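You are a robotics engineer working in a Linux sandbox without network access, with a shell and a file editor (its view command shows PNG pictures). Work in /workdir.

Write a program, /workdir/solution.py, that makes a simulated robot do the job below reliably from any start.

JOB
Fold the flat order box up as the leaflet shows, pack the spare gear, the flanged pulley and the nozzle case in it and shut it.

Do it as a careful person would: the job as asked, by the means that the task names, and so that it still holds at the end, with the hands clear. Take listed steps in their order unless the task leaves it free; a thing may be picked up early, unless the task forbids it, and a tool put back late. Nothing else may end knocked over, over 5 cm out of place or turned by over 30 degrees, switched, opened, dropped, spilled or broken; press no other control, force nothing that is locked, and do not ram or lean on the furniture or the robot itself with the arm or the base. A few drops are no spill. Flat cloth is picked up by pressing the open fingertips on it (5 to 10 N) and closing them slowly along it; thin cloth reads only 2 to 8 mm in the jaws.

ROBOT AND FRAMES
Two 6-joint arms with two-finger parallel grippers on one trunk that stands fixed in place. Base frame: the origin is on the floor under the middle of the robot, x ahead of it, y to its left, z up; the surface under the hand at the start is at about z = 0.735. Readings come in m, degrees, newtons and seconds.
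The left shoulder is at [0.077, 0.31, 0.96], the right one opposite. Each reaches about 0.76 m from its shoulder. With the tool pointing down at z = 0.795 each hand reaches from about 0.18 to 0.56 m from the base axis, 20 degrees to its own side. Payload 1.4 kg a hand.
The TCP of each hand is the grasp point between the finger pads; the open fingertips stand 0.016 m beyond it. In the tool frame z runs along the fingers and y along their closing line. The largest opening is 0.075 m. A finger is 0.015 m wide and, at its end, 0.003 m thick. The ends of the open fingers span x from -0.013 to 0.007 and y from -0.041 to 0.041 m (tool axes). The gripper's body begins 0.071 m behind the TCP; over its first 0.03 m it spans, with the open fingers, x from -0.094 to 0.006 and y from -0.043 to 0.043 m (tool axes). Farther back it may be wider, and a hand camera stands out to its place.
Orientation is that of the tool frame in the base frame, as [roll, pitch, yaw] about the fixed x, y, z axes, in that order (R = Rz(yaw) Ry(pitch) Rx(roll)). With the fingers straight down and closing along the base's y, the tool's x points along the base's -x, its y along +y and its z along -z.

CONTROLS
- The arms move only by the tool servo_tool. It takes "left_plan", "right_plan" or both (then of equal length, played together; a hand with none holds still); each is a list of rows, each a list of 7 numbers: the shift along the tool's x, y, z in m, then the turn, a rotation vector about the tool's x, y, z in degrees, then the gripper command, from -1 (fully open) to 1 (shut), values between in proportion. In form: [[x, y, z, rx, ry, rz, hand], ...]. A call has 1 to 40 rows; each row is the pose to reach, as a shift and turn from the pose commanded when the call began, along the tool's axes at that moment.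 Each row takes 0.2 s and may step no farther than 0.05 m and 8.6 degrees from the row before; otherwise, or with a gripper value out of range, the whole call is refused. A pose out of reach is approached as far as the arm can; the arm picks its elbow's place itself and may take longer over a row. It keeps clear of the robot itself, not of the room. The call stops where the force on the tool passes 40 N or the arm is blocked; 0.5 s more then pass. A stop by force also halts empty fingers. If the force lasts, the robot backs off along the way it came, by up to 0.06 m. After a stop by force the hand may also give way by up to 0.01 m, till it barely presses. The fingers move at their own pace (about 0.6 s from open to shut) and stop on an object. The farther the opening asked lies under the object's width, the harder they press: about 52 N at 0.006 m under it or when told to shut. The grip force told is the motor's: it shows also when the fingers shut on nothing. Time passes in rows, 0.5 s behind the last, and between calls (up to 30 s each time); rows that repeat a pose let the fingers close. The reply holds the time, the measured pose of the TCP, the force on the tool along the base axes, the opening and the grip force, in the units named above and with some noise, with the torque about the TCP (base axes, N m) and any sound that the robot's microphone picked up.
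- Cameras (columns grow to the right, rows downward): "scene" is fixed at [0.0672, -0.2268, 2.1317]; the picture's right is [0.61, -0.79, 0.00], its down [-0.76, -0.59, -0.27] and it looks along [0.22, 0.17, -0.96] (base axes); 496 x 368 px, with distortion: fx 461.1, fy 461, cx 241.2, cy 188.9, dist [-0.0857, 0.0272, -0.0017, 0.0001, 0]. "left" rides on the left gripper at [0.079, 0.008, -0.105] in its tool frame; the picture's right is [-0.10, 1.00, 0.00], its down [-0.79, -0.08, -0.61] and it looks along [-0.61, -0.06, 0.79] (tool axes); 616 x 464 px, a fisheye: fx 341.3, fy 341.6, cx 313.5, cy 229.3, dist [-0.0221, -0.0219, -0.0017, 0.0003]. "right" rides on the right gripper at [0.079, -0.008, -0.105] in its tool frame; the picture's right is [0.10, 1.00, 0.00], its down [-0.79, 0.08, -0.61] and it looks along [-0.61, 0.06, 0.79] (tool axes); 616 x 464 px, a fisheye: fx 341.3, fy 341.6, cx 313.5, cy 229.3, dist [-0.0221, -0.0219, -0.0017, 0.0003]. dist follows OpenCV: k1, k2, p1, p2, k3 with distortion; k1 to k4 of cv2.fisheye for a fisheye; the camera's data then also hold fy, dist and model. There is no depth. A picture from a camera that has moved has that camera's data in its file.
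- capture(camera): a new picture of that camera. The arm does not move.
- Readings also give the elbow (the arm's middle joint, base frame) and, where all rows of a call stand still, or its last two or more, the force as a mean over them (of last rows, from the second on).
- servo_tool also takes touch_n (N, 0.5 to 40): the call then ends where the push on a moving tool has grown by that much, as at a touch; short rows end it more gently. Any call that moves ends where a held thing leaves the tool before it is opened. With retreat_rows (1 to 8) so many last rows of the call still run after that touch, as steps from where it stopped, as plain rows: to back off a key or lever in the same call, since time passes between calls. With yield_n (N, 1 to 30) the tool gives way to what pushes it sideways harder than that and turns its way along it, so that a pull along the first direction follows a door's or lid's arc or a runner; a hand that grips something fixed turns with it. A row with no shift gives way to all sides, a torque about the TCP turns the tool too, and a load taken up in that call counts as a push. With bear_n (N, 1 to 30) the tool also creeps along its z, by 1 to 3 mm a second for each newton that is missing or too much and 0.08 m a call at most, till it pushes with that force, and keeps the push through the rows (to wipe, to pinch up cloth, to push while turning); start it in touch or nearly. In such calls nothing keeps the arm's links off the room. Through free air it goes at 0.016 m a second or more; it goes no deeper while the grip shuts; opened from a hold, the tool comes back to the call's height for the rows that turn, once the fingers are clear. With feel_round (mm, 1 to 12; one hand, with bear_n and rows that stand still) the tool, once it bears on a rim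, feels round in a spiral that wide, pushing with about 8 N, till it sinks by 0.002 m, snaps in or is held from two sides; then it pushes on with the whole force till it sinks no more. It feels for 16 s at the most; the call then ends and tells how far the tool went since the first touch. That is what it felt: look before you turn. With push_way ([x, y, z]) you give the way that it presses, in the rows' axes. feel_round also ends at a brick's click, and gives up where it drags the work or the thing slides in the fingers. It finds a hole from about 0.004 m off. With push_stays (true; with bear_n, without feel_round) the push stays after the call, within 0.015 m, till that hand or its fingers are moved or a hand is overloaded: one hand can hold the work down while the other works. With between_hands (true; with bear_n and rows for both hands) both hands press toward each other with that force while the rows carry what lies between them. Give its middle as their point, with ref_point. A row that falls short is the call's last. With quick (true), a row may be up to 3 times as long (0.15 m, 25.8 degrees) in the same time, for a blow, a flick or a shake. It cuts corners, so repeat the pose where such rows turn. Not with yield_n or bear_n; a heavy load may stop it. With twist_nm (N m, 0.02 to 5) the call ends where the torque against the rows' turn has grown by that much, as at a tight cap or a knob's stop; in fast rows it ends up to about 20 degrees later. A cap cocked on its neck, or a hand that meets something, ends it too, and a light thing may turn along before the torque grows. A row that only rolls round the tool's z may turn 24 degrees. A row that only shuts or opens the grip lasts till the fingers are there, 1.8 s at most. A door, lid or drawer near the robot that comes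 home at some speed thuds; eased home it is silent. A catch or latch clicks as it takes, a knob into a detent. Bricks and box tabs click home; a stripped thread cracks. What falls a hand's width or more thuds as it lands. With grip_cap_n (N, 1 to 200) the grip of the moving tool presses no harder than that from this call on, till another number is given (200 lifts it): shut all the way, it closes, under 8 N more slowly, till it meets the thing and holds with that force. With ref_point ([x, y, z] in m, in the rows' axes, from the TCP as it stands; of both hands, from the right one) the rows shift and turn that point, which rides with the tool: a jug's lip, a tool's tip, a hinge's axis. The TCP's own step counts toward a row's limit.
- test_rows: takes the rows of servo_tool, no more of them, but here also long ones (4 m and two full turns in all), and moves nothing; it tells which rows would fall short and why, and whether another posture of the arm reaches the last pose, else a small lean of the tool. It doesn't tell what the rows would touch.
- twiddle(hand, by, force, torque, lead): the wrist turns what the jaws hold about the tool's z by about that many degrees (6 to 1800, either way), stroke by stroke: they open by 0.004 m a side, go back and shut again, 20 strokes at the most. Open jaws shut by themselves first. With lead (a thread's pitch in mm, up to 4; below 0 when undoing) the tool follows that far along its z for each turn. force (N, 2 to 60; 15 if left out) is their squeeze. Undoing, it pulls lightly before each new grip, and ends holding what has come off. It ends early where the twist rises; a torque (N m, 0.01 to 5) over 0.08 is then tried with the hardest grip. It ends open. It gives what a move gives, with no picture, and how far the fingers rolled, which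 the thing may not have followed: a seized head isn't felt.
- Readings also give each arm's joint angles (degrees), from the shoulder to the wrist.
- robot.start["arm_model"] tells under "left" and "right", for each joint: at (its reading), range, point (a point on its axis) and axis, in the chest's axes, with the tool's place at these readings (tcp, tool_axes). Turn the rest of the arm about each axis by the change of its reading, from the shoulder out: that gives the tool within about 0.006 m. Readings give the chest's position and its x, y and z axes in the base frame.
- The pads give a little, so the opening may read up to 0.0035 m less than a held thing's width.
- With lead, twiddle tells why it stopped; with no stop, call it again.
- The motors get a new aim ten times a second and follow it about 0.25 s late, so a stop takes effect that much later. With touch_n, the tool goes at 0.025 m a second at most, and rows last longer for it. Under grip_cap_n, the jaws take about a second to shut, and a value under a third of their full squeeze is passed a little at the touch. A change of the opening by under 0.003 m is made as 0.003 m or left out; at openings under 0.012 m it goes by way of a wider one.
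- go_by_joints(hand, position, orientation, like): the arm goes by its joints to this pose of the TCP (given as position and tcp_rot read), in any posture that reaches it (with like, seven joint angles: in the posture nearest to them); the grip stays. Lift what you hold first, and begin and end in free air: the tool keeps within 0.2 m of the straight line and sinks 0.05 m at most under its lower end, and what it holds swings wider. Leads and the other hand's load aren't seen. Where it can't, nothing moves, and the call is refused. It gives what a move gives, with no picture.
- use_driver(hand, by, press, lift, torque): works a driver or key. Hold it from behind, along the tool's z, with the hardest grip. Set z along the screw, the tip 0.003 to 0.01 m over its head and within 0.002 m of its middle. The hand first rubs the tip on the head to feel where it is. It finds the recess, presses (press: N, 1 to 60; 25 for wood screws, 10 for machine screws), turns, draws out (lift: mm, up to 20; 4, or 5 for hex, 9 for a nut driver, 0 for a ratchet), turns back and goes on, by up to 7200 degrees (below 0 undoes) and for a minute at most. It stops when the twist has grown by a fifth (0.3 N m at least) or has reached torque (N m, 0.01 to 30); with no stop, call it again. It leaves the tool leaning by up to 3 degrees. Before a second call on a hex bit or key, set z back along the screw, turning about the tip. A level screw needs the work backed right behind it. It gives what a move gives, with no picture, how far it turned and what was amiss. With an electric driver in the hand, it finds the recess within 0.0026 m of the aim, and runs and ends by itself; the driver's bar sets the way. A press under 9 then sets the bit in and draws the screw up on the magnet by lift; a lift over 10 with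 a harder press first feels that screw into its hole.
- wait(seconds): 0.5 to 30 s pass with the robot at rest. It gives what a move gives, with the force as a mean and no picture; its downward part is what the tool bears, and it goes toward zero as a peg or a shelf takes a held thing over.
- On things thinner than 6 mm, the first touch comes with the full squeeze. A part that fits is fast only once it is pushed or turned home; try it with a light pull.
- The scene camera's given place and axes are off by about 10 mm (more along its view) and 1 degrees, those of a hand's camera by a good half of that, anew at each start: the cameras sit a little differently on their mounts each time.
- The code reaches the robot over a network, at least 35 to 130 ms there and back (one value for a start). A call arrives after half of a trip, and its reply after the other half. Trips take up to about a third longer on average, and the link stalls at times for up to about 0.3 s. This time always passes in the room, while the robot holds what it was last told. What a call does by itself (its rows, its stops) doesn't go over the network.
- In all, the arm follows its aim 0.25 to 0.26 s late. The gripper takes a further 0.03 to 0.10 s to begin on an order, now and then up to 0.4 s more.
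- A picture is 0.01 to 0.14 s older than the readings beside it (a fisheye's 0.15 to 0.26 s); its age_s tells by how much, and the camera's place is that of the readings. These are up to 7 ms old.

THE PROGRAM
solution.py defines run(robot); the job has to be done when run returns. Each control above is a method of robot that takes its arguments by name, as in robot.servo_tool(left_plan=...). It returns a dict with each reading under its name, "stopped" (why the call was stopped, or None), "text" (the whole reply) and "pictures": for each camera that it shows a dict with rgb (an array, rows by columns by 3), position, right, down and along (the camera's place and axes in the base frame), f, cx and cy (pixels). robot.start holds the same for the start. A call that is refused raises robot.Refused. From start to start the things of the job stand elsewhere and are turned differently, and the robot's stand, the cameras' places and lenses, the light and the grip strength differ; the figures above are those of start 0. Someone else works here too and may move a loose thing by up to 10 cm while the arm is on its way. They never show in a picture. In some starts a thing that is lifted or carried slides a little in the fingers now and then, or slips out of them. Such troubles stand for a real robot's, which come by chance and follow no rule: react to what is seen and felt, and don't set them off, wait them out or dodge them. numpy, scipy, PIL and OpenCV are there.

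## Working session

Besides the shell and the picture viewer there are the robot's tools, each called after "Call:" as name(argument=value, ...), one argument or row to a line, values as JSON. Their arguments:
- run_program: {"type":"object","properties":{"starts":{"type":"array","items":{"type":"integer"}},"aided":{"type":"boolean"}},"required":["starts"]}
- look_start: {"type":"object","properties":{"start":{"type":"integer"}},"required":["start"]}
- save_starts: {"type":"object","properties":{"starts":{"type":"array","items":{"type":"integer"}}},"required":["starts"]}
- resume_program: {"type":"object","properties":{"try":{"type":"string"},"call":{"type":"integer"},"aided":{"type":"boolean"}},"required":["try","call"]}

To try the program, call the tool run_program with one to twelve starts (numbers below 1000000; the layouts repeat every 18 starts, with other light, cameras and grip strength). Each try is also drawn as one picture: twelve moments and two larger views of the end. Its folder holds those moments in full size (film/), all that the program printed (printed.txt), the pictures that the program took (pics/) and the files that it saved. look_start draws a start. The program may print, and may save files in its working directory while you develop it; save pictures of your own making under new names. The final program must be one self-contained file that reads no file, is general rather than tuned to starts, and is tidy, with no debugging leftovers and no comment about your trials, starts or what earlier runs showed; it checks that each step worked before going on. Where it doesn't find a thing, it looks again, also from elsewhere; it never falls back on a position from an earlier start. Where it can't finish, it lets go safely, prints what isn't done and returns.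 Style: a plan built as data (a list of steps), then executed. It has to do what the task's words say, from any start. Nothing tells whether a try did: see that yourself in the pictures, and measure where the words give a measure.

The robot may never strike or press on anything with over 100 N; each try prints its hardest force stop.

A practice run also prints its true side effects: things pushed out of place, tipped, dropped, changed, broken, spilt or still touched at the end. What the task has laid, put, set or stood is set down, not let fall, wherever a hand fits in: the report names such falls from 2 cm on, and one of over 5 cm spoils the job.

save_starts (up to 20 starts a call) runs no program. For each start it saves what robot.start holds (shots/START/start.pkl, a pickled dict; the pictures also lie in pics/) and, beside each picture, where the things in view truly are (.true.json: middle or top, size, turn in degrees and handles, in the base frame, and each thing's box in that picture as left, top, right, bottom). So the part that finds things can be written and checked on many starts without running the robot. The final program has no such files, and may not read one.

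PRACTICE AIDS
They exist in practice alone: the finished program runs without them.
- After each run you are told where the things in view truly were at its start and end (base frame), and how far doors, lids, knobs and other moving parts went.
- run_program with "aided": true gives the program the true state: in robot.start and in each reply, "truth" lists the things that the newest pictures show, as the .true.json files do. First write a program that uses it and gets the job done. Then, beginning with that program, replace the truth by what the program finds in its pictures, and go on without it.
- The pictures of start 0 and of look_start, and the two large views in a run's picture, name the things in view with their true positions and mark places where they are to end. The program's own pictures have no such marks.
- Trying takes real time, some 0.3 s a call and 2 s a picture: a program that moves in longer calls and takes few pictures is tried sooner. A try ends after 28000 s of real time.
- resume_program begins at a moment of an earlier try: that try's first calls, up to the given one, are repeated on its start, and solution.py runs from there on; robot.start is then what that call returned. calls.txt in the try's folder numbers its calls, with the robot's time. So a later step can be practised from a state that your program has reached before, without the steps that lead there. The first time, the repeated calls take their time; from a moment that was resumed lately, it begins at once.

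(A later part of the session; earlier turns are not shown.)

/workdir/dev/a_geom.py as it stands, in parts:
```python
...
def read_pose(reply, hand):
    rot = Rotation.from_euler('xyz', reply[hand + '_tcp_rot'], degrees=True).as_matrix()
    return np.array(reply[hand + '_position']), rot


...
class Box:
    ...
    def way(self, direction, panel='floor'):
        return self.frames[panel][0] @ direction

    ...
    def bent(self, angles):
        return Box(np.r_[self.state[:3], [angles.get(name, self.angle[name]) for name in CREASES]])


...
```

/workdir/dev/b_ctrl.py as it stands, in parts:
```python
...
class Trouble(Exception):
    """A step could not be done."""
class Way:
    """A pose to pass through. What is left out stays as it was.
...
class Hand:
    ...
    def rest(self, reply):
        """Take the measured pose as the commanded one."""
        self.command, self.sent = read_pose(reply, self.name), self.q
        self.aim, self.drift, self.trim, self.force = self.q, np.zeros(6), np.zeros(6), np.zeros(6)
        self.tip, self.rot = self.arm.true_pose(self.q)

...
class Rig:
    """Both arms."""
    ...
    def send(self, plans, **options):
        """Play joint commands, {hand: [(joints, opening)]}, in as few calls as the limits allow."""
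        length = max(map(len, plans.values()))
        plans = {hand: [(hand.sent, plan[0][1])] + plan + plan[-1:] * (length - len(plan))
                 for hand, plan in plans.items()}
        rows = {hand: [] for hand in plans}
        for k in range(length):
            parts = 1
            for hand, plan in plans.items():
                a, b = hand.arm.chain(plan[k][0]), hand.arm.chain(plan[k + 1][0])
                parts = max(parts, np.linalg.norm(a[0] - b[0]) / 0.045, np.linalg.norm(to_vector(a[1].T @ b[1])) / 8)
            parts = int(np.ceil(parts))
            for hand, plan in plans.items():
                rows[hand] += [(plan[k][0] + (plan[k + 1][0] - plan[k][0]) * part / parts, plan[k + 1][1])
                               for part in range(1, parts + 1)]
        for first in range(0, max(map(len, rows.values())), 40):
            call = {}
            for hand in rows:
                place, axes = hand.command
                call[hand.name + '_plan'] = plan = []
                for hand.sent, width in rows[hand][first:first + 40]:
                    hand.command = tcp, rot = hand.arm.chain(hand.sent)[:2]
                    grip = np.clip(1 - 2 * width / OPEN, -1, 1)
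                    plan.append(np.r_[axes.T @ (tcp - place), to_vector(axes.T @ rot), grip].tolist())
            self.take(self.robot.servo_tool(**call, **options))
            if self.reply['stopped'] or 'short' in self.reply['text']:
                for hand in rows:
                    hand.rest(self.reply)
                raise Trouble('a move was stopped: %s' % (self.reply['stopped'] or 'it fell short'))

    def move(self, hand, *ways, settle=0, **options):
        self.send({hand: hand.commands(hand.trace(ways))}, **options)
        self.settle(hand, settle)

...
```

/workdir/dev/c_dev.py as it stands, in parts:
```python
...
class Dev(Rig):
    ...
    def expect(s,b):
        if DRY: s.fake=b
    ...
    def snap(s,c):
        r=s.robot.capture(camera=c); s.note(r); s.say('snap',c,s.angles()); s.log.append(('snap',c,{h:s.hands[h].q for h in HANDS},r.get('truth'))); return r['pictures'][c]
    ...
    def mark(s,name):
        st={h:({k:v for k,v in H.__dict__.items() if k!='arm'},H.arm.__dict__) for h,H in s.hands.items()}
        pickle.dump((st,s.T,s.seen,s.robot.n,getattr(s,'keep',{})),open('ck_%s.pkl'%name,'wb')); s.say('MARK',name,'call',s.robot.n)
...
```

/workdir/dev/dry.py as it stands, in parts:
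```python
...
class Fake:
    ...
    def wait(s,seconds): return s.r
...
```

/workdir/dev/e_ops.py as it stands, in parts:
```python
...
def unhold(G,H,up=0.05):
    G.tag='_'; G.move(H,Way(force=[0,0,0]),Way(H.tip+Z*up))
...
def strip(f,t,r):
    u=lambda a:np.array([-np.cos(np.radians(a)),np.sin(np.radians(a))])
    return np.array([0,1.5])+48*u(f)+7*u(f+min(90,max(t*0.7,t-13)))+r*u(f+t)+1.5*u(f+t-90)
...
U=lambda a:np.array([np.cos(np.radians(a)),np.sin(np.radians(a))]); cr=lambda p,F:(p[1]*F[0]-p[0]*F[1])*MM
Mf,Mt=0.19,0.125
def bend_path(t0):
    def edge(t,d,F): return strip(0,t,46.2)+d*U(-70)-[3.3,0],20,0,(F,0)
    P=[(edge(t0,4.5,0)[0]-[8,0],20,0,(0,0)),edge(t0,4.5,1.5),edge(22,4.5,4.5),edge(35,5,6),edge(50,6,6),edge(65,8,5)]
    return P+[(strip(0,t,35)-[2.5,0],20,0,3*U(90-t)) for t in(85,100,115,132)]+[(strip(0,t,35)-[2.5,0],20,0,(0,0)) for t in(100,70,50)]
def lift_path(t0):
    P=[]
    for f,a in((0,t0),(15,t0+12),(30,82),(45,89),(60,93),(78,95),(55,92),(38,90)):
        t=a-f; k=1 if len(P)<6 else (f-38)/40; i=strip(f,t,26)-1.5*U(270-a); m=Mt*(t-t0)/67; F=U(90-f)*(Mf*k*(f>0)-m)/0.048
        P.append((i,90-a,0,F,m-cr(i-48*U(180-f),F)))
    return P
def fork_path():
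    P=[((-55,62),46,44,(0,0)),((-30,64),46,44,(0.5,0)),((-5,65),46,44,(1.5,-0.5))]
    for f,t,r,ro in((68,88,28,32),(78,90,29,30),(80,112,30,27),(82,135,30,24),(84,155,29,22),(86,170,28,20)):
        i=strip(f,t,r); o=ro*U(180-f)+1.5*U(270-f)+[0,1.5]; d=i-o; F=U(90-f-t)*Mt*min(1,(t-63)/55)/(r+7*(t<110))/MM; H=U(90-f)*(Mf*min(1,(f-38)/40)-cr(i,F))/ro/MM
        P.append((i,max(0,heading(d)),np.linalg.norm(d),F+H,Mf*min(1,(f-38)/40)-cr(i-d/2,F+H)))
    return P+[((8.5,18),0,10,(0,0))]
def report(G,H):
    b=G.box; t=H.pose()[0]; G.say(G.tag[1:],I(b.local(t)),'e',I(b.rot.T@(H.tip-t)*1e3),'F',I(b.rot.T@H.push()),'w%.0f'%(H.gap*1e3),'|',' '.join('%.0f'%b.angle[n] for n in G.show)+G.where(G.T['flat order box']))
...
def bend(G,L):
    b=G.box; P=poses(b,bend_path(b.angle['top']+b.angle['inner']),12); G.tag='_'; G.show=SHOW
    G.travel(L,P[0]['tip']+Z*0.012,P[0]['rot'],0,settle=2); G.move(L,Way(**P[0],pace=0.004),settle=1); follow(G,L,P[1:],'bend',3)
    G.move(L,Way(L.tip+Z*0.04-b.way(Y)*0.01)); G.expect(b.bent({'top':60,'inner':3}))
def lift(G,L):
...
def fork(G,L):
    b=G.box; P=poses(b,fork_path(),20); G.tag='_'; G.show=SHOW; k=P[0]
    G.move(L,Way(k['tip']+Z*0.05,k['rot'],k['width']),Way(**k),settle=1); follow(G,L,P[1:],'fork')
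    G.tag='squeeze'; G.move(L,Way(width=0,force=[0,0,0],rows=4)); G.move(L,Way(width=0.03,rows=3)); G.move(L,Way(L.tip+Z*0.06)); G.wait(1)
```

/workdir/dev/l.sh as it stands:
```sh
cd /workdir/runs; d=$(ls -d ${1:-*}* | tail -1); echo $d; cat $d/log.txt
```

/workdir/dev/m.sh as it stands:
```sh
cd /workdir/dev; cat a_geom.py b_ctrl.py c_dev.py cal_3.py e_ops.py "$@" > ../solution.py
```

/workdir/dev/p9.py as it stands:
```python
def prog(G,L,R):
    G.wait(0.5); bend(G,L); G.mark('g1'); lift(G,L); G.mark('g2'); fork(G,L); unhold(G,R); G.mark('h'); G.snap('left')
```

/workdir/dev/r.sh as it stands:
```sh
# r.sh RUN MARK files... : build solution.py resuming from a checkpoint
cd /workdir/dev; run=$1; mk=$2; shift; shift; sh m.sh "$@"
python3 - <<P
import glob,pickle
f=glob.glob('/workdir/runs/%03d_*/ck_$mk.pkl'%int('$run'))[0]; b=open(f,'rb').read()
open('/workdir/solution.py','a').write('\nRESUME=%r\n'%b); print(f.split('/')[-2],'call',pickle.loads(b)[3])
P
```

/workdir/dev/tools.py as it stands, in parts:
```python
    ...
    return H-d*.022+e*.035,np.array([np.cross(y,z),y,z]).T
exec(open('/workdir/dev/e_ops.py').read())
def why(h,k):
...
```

Call:
resume_program(
  try="036_start3",
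  call=98,
  aided=true,
)

```text
start 3: the program ran to its end; ended at 329 s after 29 calls; force stops 0; side effects: order box is still touched; order box front is still touched; order box roll is still touched; picture: runs/041_start3/film.png
truly, at the start (base frame, m): flat order box middle [0.489, -0.182, 0.736], turned 177.0 degrees; spare gear middle [0.403, 0.12, 0.754], turned -78.0 degrees; flat order box inside top [0.489, -0.184, 0.738], turned 177.0 degrees; flanged pulley middle [0.484, 0.138, 0.754], turned -78.0 degrees; nozzle case middle [0.565, 0.156, 0.754], turned -74.0 degrees; flat order box right side middle [0.373, -0.176, 0.736], turned to 0.0 degrees (shut 90.0, open 0.0); flat order box right front ear middle [0.379, -0.074, 0.736], turned to -0.0 degrees (shut 90.0, open 0.0); flat order box right back ear middle [0.368, -0.276, 0.736], turned to 0.0 degrees (shut 90.0, open 0.0); flat order box front wall middle [0.494, -0.082, 0.736], turned to -0.0 degrees (shut 90.0, open 0.0); flat order box wall top middle [0.496, -0.054, 0.736], turned to -0.0 degrees (shut 90.0, open 0.0); flat order box inner wall middle [0.497, -0.028, 0.736], turned to 0.0 degrees (shut 90.0, open 0.0); flat order box back wall middle [0.483, -0.283, 0.736], turned to -0.0 degrees (shut 90.0, open 0.0); flat order box right lid wing middle [0.373, -0.376, 0.736], turned to 0.0 degrees (shut 90.0, open 0.0); flat order box lid middle [0.478, -0.378, 0.736], turned to 0.0 degrees (shut 90.0, open 0.0); flat order box left side middle [0.604, -0.189, 0.736], turned to 0.0 degrees (shut 90.0, open 0.0); flat order box left front ear middle [0.61, -0.087, 0.736], turned to -0.0 degrees (shut 90.0, open 0.0)
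truly, at the end (base frame, m): flat order box middle [0.4, -0.173, 0.737], turned -168.0 degrees; spare gear middle [0.403, 0.12, 0.754], turned -78.0 degrees; flat order box inside top [0.4, -0.175, 0.738], turned -168.0 degrees; flanged pulley middle [0.484, 0.138, 0.754], turned -78.0 degrees; nozzle case middle [0.565, 0.156, 0.754], turned -74.0 degrees; flat order box wall top middle [0.379, -0.075, 0.783], turned to 25.1 degrees (shut 90.0, open 0.0); flat order box front wall middle [0.382, -0.086, 0.758], turned to 60.0 degrees (shut 90.0, open 0.0); flat order box inner wall middle [0.379, -0.073, 0.81], turned to 2.3 degrees (shut 90.0, open 0.0); flat order box right front ear middle [0.315, -0.111, 0.768], turned to 80.0 degrees (shut 90.0, open 0.0); flat order box back wall middle [0.42, -0.272, 0.736], turned to 0.3 degrees (shut 90.0, open 0.0); flat order box left front ear middle [0.454, -0.081, 0.769], turned to 78.2 degrees (shut 90.0, open 0.0); flat order box left back ear middle [0.489, -0.236, 0.767], turned to 76.6 degrees (shut 90.0, open 0.0); flat order box right back ear middle [0.345, -0.265, 0.767], turned to 79.4 degrees (shut 90.0, open 0.0); flat order box left side middle [0.497, -0.153, 0.76], turned to 72.0 degrees (shut 90.0, open 0.0); flat order box right side middle [0.304, -0.193, 0.76], turned to 74.3 degrees (shut 90.0, open 0.0); flat order box lid middle [0.44, -0.365, 0.737], turned to 0.0 degrees (shut 90.0, open 0.0)
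truly, parts that move: flat order box right side turns from 90 (shut) to 0 (open) degrees: 0 at the start, 0 to 78.2 on the way, 74.3 at the end; flat order box right front ear turns from 90 (shut) to 0 (open) degrees: -0 at the start, -0 to 88.1 on the way, 80 at the end; flat order box right back ear turns from 90 (shut) to 0 (open) degrees: 0 at the start, 0 to 79.5 on the way, 79.4 at the end; flat order box front wall turns from 90 (shut) to 0 (open) degrees: -0 at the start, -0.1 to 85.4 on the way, 60 at the end; flat order box wall top turns from 90 (shut) to 0 (open) degrees: -0 at the start, -0 to 75.2 on the way, 25.1 at the end; flat order box inner wall turns from 90 (shut) to 0 (open) degrees: 0 at the start, -1.3 to 12.1 on the way, 2.3 at the end; flat order box back wall turns from 90 (shut) to 0 (open) degrees: -0 at the start, -0 to 0.4 on the way, 0.3 at the end; flat order box right lid wing turns from 90 (shut) to 0 (open) degrees: 0 at the start, 0 to 0.5 on the way, 0.5 at the end
```

```bash
cd /workdir; sh dev/l.sh
```

```text
041_start3
wait rs=78 rfe=79 rbe=80 wt=9 ls=77 lfe=78 lbe=77 @396,-152,736 192 t0
bend0 -2,-171,25 e 2,0,0 F 0,6,0 w0 | 1 21 8 78 77 79
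bend3 -2,-133,47 e 2,-1,-5 F 0,4,-2 w0 | 6 66 12 78 77 79
bend6 2,-127,25 e -2,23,10 F 1,5,-2 w0 | 2 75 10 78 77 79
bend9 2,-159,27 e -2,3,4 F 0,-1,3 w0 | 3 41 4 78 77 79
MARK g1 call 108
lift0 -2,-123,60 e 1,-2,-3 F 0,1,4 w2 | 32 45 3 78 77 79 @396,-153,736 192 t0
lift2 -2,-99,78 e 2,-2,-2 F 1,3,6 w2 | 61 31 -0 77 75 81
lift4 -2,-102,76 e 2,-3,-3 F 0,2,-1 w2 | 56 34 1 76 74 80
lift6 -3,-116,65 e 3,0,-1 F 0,0,0 w2 | 35 48 6 76 74 80
lift6 1,-119,100 e -1,2,4 F 0,0,3 w40 | 35 37 3 76 74 80
MARK g2 call 116
fork0 0,-121,49 e 0,-1,-1 F -1,3,-3 w43 | 26 35 2 76 74 80
fork1 0,-111,39 e 0,14,10 F -2,9,-6 w43 | 19 36 2 76 74 80
fork2 -1,-113,24 e 2,30,23 F -1,15,-6 w43 | -0 46 3 76 74 80 @398,-159,736 192 t0
fork3 -1,-110,23 e 3,34,22 F 0,13,-5 w43 | -0 55 4 76 74 80 @399,-161,736 192 t0
fork4 3,-100,19 e -1,26,17 F 1,6,-3 w38 | 22 44 3 76 74 80
fork5 5,-83,30 e -4,8,-1 F -1,7,-4 w32 | 57 26 1 76 74 80
fork6 4,-70,33 e -3,-8,-9 F -1,7,-2 w21 | 85 18 -1 74 72 88
   !! ['stopped in row 1 (left hand): the held thing left the tool; the commanded pose is now the measured one']
TROUBLE a move was stopped: stopped in row 1 (left hand): the held thing left the tool; the commanded pose is now the measured one
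snap scene rs=74 rfe=80 rbe=79 fw=60 wt=25 iw=2 ls=72 lfe=78 lbe=77 @400,-173,737 192 t0
```

```bash
cd /workdir; python3 - <<'E'
s=open('dev/b_ctrl.py').read()
old=s[s.index("            if self.reply['stopped'] or 'short' in"):s.index("    def move(self")]
new='''            why = self.reply['stopped']
            if why and 'left the tool' in why:
                self.slipped = True
                done = first + int(re.search(r'row (\\d+)', why).group(1)) - 1
                for hand in rows:
                    hand.command, hand.sent = read_pose(self.reply, hand.name), hand.q
                return Rig.send(self, {hand: rows[hand][done:] for hand in rows}, **options)
            if why or 'short' in self.reply['text']:
                for hand in rows:
                    hand.rest(self.reply)
                raise Trouble('a move was stopped: %s' % (why or 'it fell short'))

'''
s=s.replace(old,new); open('dev/b_ctrl.py','w').write(s)
s=open('dev/a_geom.py').read(); open('dev/a_geom.py','w').write('import re\n\n'+s)
s=open('dev/e_ops.py').read()
a=s.index('def bend_path'); b=s.index('def lift_path')
s=s[:a]+'''def bend_path(t0):
    def edge(t,d,F,tau=20): return strip(0,t,46.2)+d*U(tau-90)-[3.3,0],tau,0,(F,0)
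    P=[(edge(t0,4.5,0)[0]-[8,0],20,0,(0,0)),edge(t0,4.5,1.5),edge(22,4.5,4.5),edge(35,5,6),edge(50,6,6),edge(62,8,5.5,14)]
    return P+[((y,z),5,0,F) for y,z,F in((-58,36,(5,-1.5)),(-46,34,(5,-1)),(-34,32,(4.5,-1)),(-24,30,(4,-1.5)),(-45,32,(1.5,0)),(-65,32,(0,0)),(-80,32,(0,0)))]
'''+s[b:]
s=s.replace("P=[((-55,62),46,44,(0,0)),","P=[((-72,62),46,44,(0,0)),").replace("P[1:],'bend',3)","P[1:],'bend',2)").replace("Way(L.tip+Z*0.04-b.way(Y)*0.01)); G.expect(b.bent({'top':60","Way(L.tip+Z*0.04-b.way(Y)*0.02)); G.expect(b.bent({'top':60")
open('dev/e_ops.py','w').write(s)
E
sh dev/r.sh 36 g p9.py; python3 dev/dry.py
```

```text
036_start3 call 98
dry run: calls 35
```

Call:
resume_program(
  try="036_start3",
  call=98,
  aided=true,
)

```text
start 3: the program ran to its end; ended at 339 s after 37 calls; force stops 0; side effects: none; picture: runs/042_start3/film.png
truly, at the start (base frame, m): flat order box middle [0.489, -0.182, 0.736], turned 177.0 degrees; spare gear middle [0.403, 0.12, 0.754], turned -78.0 degrees; flat order box inside top [0.489, -0.184, 0.738], turned 177.0 degrees; flanged pulley middle [0.484, 0.138, 0.754], turned -78.0 degrees; nozzle case middle [0.565, 0.156, 0.754], turned -74.0 degrees; flat order box right side middle [0.373, -0.176, 0.736], turned to 0.0 degrees (shut 90.0, open 0.0); flat order box right front ear middle [0.379, -0.074, 0.736], turned to -0.0 degrees (shut 90.0, open 0.0); flat order box right back ear middle [0.368, -0.276, 0.736], turned to 0.0 degrees (shut 90.0, open 0.0); flat order box front wall middle [0.494, -0.082, 0.736], turned to -0.0 degrees (shut 90.0, open 0.0); flat order box wall top middle [0.496, -0.054, 0.736], turned to -0.0 degrees (shut 90.0, open 0.0); flat order box inner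 wall middle [0.497, -0.028, 0.736], turned to 0.0 degrees (shut 90.0, open 0.0); flat order box back wall middle [0.483, -0.283, 0.736], turned to -0.0 degrees (shut 90.0, open 0.0); flat order box right lid wing middle [0.373, -0.376, 0.736], turned to 0.0 degrees (shut 90.0, open 0.0); flat order box lid middle [0.478, -0.378, 0.736], turned to 0.0 degrees (shut 90.0, open 0.0); flat order box left side middle [0.604, -0.189, 0.736], turned to 0.0 degrees (shut 90.0, open 0.0); flat order box left front ear middle [0.61, -0.087, 0.736], turned to -0.0 degrees (shut 90.0, open 0.0)
truly, at the end (base frame, m): flat order box middle [0.396, -0.153, 0.736], turned -168.0 degrees; spare gear middle [0.403, 0.12, 0.754], turned -78.0 degrees; flat order box inside top [0.397, -0.155, 0.738], turned -168.0 degrees; flanged pulley middle [0.484, 0.138, 0.754], turned -78.0 degrees; nozzle case middle [0.565, 0.156, 0.754], turned -74.0 degrees; flat order box inner wall middle [0.372, -0.04, 0.798], turned to 0.6 degrees (shut 90.0, open 0.0); flat order box wall top middle [0.372, -0.043, 0.772], turned to 42.0 degrees (shut 90.0, open 0.0); flat order box front wall middle [0.376, -0.061, 0.752], turned to 41.1 degrees (shut 90.0, open 0.0); flat order box right front ear middle [0.313, -0.091, 0.766], turned to 79.7 degrees (shut 90.0, open 0.0); flat order box right back ear middle [0.344, -0.245, 0.765], turned to 79.5 degrees (shut 90.0, open 0.0); flat order box back wall middle [0.418, -0.252, 0.737], turned to 0.1 degrees (shut 90.0, open 0.0); flat order box left back ear middle [0.483, -0.216, 0.766], turned to 76.7 degrees (shut 90.0, open 0.0); flat order box left front ear middle [0.447, -0.061, 0.766], turned to 77.9 degrees (shut 90.0, open 0.0); flat order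 box right side middle [0.302, -0.174, 0.76], turned to 78.5 degrees (shut 90.0, open 0.0); flat order box left side middle [0.491, -0.133, 0.76], turned to 76.8 degrees (shut 90.0, open 0.0); flat order box lid middle [0.438, -0.345, 0.737], turned to -0.2 degrees (shut 90.0, open 0.0)
truly, parts that move: flat order box right side turns from 90 (shut) to 0 (open) degrees: 0 at the start, 0 to 80.4 on the way, 78.5 at the end; flat order box right front ear turns from 90 (shut) to 0 (open) degrees: -0 at the start, -0 to 128.2 on the way, 79.7 at the end; flat order box right back ear turns from 90 (shut) to 0 (open) degrees: 0 at the start, 0 to 79.5 on the way, 79.5 at the end; flat order box front wall turns from 90 (shut) to 0 (open) degrees: -0 at the start, -0 to 95 on the way, 41.1 at the end; flat order box wall top turns from 90 (shut) to 0 (open) degrees: -0 at the start, -0 to 118 on the way, 42 at the end; flat order box inner wall turns from 90 (shut) to 0 (open) degrees: 0 at the start, -3.7 to 13.5 on the way, 0.6 at the end; flat order box back wall turns from 90 (shut) to 0 (open) degrees: -0 at the start, -0 to 0.2 on the way, 0.1 at the end; flat order box right lid wing turns from 90 (shut) to 0 (open) degrees: 0 at the start, 0 to 0.5 on the way, 0.5 at the end
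```

```bash
cd /workdir; sh dev/l.sh
```

```text
042_start3
wait rs=78 rfe=79 rbe=80 wt=9 ls=77 lfe=78 lbe=77 @396,-152,736 192 t0
bend0 -2,-175,14 e 2,-1,1 F 0,4,0 w0 | 1 14 4 78 77 79
bend2 -2,-164,36 e 2,2,-2 F 0,7,-2 w0 | 2 29 14 78 77 79
bend4 -3,-118,43 e 3,-16,-7 F 0,3,-2 w0 | 5 88 13 78 77 79
bend6 -4,-101,36 e 4,-10,-4 F 1,3,0 w0 | 6 118 12 78 77 81
bend8 -3,-115,35 e 3,-6,-3 F 0,1,0 w0 | -0 106 7 78 77 80
bend10 1,-157,29 e -1,0,3 F 0,0,2 w0 | -0 62 3 78 77 80
MARK g1 call 110
lift0 2,-122,59 e -2,-2,-1 F 0,1,6 w2 | 32 49 -0 78 77 80
lift2 1,-94,78 e -1,-6,-2 F 0,3,6 w2 | 68 26 -4 77 74 83
lift4 0,-96,78 e 0,-9,-5 F -1,1,1 w2 | 66 26 -3 76 74 82 @396,-153,736 192 t0
lift6 0,-114,66 e 0,-3,-2 F 0,0,0 w2 | 40 48 1 76 74 80
lift6 2,-119,100 e -2,2,4 F 0,-1,4 w40 | 40 47 1 76 74 80
MARK g2 call 118
fork0 0,-123,49 e 0,1,-1 F -1,3,-3 w43 | 49 49 1 76 74 80
fork1 -1,-96,51 e 1,-1,-2 F -1,4,-3 w43 | 71 57 1 75 72 83
fork2 0,-73,53 e 0,-4,-7 F 0,4,-2 w43 | 85 57 2 76 73 97
fork3 -1,-61,52 e 1,-7,-7 F 0,4,-2 w43 | 94 59 3 78 77 112
fork4 -1,-62,52 e 1,-4,-16 F -2,10,-13 w40 | 94 64 7 80 80 116
fork5 -1,-59,55 e 1,-7,-26 F -2,9,-12 w31 | 94 65 8 80 80 117
fork6 -1,-59,56 e 1,-10,-31 F -2,10,-9 w21 | 95 69 4 80 80 128
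fork7 -6,-13,69 e 6,-59,-46 F -1,6,-6 w14 | 52 47 1 78 77 80
fork8 1,-72,19 e -1,-1,-1 F 0,0,0 w9 | 46 44 1 78 77 80
squeeze l 1,-72,19 e -1,-1,-1 F -0.3,0.0,-1.0 w0 rs=78 rfe=80 rbe=80 fw=46 wt=44 iw=1 ls=77 lfe=78 lbe=77
squeeze l 0,-70,18 e 0,-3,0 F 0.1,-0.5,0.0 w30 rs=78 rfe=80 rbe=80 fw=41 wt=42 ls=77 lfe=78 lbe=77
squeeze l 1,-74,74 e -1,1,4 F 0.5,-0.8,4.2 w30 rs=78 rfe=80 rbe=80 fw=41 wt=42 ls=77 lfe=78 lbe=77
wait rs=78 rfe=80 rbe=80 fw=41 wt=42 ls=77 lfe=78 lbe=77
MARK h call 134
snap left rs=78 rfe=80 rbe=80 fw=41 wt=42 ls=77 lfe=78 lbe=77
```

```bash
cd /workdir; python3 - <<'E'
s=open('dev/e_ops.py').read()
a=s.index('def fork_path'); b=s.index('def report')
s=s[:a]+'''def fork_path():
    return [((y,z),0,g,F) for y,z,g,F in((-58,66,50,(0,0)),(-20,67,50,(1,0)),(5,66,52,(1.5,-1)),(16,60,52,(1,-3)),(21,51,52,(0.5,-5)),(22,42,48,(0,-6)),(21,34,40,(0,-6)),(18,27,30,(0,-5)),(14,21,21,(0,-3)),(10,17,14,(0,-1)))]
'''+s[b:]
open('dev/e_ops.py','w').write(s)
E
cat > dev/p9.py <<'E'
def prog(G,L,R):
    G.wait(0.5); fork(G,L); unhold(G,R); G.mark('h'); G.snap('left')
E
sh dev/r.sh 42 g2 p9.py; python3 dev/dry.py
```

```text
042_start3 call 118
dry run: calls 15
```

Call:
resume_program(
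  try="042_start3",
  call=118,
  aided=true,
)

```text
start 3: the program ran to its end; ended at 339 s after 18 calls; force stops 0; side effects: order box inner is still touched; picture: runs/043_start3/film.png
truly, at the start (base frame, m): flat order box middle [0.489, -0.182, 0.736], turned 177.0 degrees; spare gear middle [0.403, 0.12, 0.754], turned -78.0 degrees; flat order box inside top [0.489, -0.184, 0.738], turned 177.0 degrees; flanged pulley middle [0.484, 0.138, 0.754], turned -78.0 degrees; nozzle case middle [0.565, 0.156, 0.754], turned -74.0 degrees; flat order box right side middle [0.373, -0.176, 0.736], turned to 0.0 degrees (shut 90.0, open 0.0); flat order box right front ear middle [0.379, -0.074, 0.736], turned to -0.0 degrees (shut 90.0, open 0.0); flat order box right back ear middle [0.368, -0.276, 0.736], turned to 0.0 degrees (shut 90.0, open 0.0); flat order box front wall middle [0.494, -0.082, 0.736], turned to -0.0 degrees (shut 90.0, open 0.0); flat order box wall top middle [0.496, -0.054, 0.736], turned to -0.0 degrees (shut 90.0, open 0.0); flat order box inner wall middle [0.497, -0.028, 0.736], turned to 0.0 degrees (shut 90.0, open 0.0); flat order box back wall middle [0.483, -0.283, 0.736], turned to -0.0 degrees (shut 90.0, open 0.0); flat order box right lid wing middle [0.373, -0.376, 0.736], turned to 0.0 degrees (shut 90.0, open 0.0); flat order box lid middle [0.478, -0.378, 0.736], turned to 0.0 degrees (shut 90.0, open 0.0); flat order box left side middle [0.604, -0.189, 0.736], turned to 0.0 degrees (shut 90.0, open 0.0); flat order box left front ear middle [0.61, -0.087, 0.736], turned to -0.0 degrees (shut 90.0, open 0.0)
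truly, at the end (base frame, m): flat order box middle [0.396, -0.153, 0.736], turned -168.0 degrees; spare gear middle [0.403, 0.12, 0.754], turned -78.0 degrees; flat order box inside top [0.396, -0.154, 0.738], turned -168.0 degrees; flanged pulley middle [0.484, 0.138, 0.754], turned -78.0 degrees; nozzle case middle [0.565, 0.156, 0.754], turned -74.0 degrees; flat order box inner wall middle [0.382, -0.087, 0.799], turned to 4.3 degrees (shut 90.0, open 0.0); flat order box wall top middle [0.377, -0.065, 0.784], turned to 72.4 degrees (shut 90.0, open 0.0); flat order box front wall middle [0.378, -0.07, 0.759], turned to 70.8 degrees (shut 90.0, open 0.0); flat order box right back ear middle [0.344, -0.244, 0.765], turned to 79.5 degrees (shut 90.0, open 0.0); flat order box right front ear middle [0.314, -0.093, 0.766], turned to 84.7 degrees (shut 90.0, open 0.0); flat order box back wall middle [0.418, -0.251, 0.737], turned to 0.1 degrees (shut 90.0, open 0.0); flat order box left back ear middle [0.482, -0.215, 0.765], turned to 76.7 degrees (shut 90.0, open 0.0); flat order box left front ear middle [0.446, -0.064, 0.766], turned to 84.6 degrees (shut 90.0, open 0.0); flat order box right side middle [0.302, -0.173, 0.76], turned to 78.9 degrees (shut 90.0, open 0.0); flat order box left side middle [0.49, -0.132, 0.76], turned to 78.4 degrees (shut 90.0, open 0.0); flat order box lid middle [0.438, -0.345, 0.737], turned to -0.2 degrees (shut 90.0, open 0.0)
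truly, parts that move: flat order box right side turns from 90 (shut) to 0 (open) degrees: 0 at the start, 0 to 90.6 on the way, 78.9 at the end; flat order box right front ear turns from 90 (shut) to 0 (open) degrees: -0 at the start, -0 to 117.8 on the way, 84.7 at the end; flat order box right back ear turns from 90 (shut) to 0 (open) degrees: 0 at the start, 0 to 79.5 on the way, 79.5 at the end; flat order box front wall turns from 90 (shut) to 0 (open) degrees: -0 at the start, -0 to 92.9 on the way, 70.8 at the end; flat order box wall top turns from 90 (shut) to 0 (open) degrees: -0 at the start, -0 to 118 on the way, 72.4 at the end; flat order box inner wall turns from 90 (shut) to 0 (open) degrees: 0 at the start, -3.7 to 13.5 on the way, 4.3 at the end; flat order box back wall turns from 90 (shut) to 0 (open) degrees: -0 at the start, -0 to 0.2 on the way, 0.1 at the end; flat order box right lid wing turns from 90 (shut) to 0 (open) degrees: 0 at the start, 0 to 0.5 on the way, 0.5 at the end
```

```bash
cd /workdir; sh dev/l.sh
```

```text
043_start3
wait rs=76 rfe=80 rbe=80 fw=40 wt=47 iw=1 ls=74 lfe=78 lbe=77 @396,-153,736 192 t0
fork0 0,-120,71 e 0,-1,-4 F 0,1,0 w50 | 52 63 2 76 74 80
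fork1 -1,-96,69 e 1,-2,-3 F 0,1,-1 w53 | 72 71 3 75 73 88
fork2 -1,-84,66 e 1,-2,-6 F 0,1,-3 w53 | 82 70 4 77 75 102
fork3 -1,-73,60 e 1,-9,-9 F 0,0,-6 w53 | 93 72 4 82 81 118
fork4 -2,-71,59 e 2,-8,-17 F -1,1,-10 w50 | 93 73 6 83 82 118
fork5 -2,-66,57 e 2,-9,-23 F -2,1,-12 w40 | 92 77 7 85 85 117
fork6 -2,-62,52 e 2,-12,-25 F -2,1,-12 w30 | 92 85 8 90 90 116
fork7 -2,-63,52 e 2,-10,-31 F -2,2,-13 w23 | 91 86 7 91 91 116
fork8 -3,-67,53 e 3,-7,-36 F -3,3,-14 w15 | 91 87 4 90 91 92
squeeze l -4,-69,53 e 4,-5,-36 F -2.3,3.1,-12.7 w0 rs=89 rfe=92 rbe=80 fw=91 wt=88 iw=2 ls=89 lfe=92 lbe=77
squeeze l -5,-59,54 e 5,-15,-37 F -2.0,2.0,-11.3 w30 rs=89 rfe=89 rbe=80 fw=86 wt=89 iw=2 ls=89 lfe=90 lbe=77
squeeze l -1,-76,73 e 1,3,4 F 0.7,-0.3,3.1 w30 rs=79 rfe=85 rbe=80 fw=71 wt=74 iw=4 ls=79 lfe=85 lbe=77
wait rs=79 rfe=85 rbe=80 fw=71 wt=73 iw=4 ls=78 lfe=85 lbe=77
MARK h call 135
snap left rs=79 rfe=85 rbe=80 fw=71 wt=72 iw=4 ls=78 lfe=85 lbe=77
```

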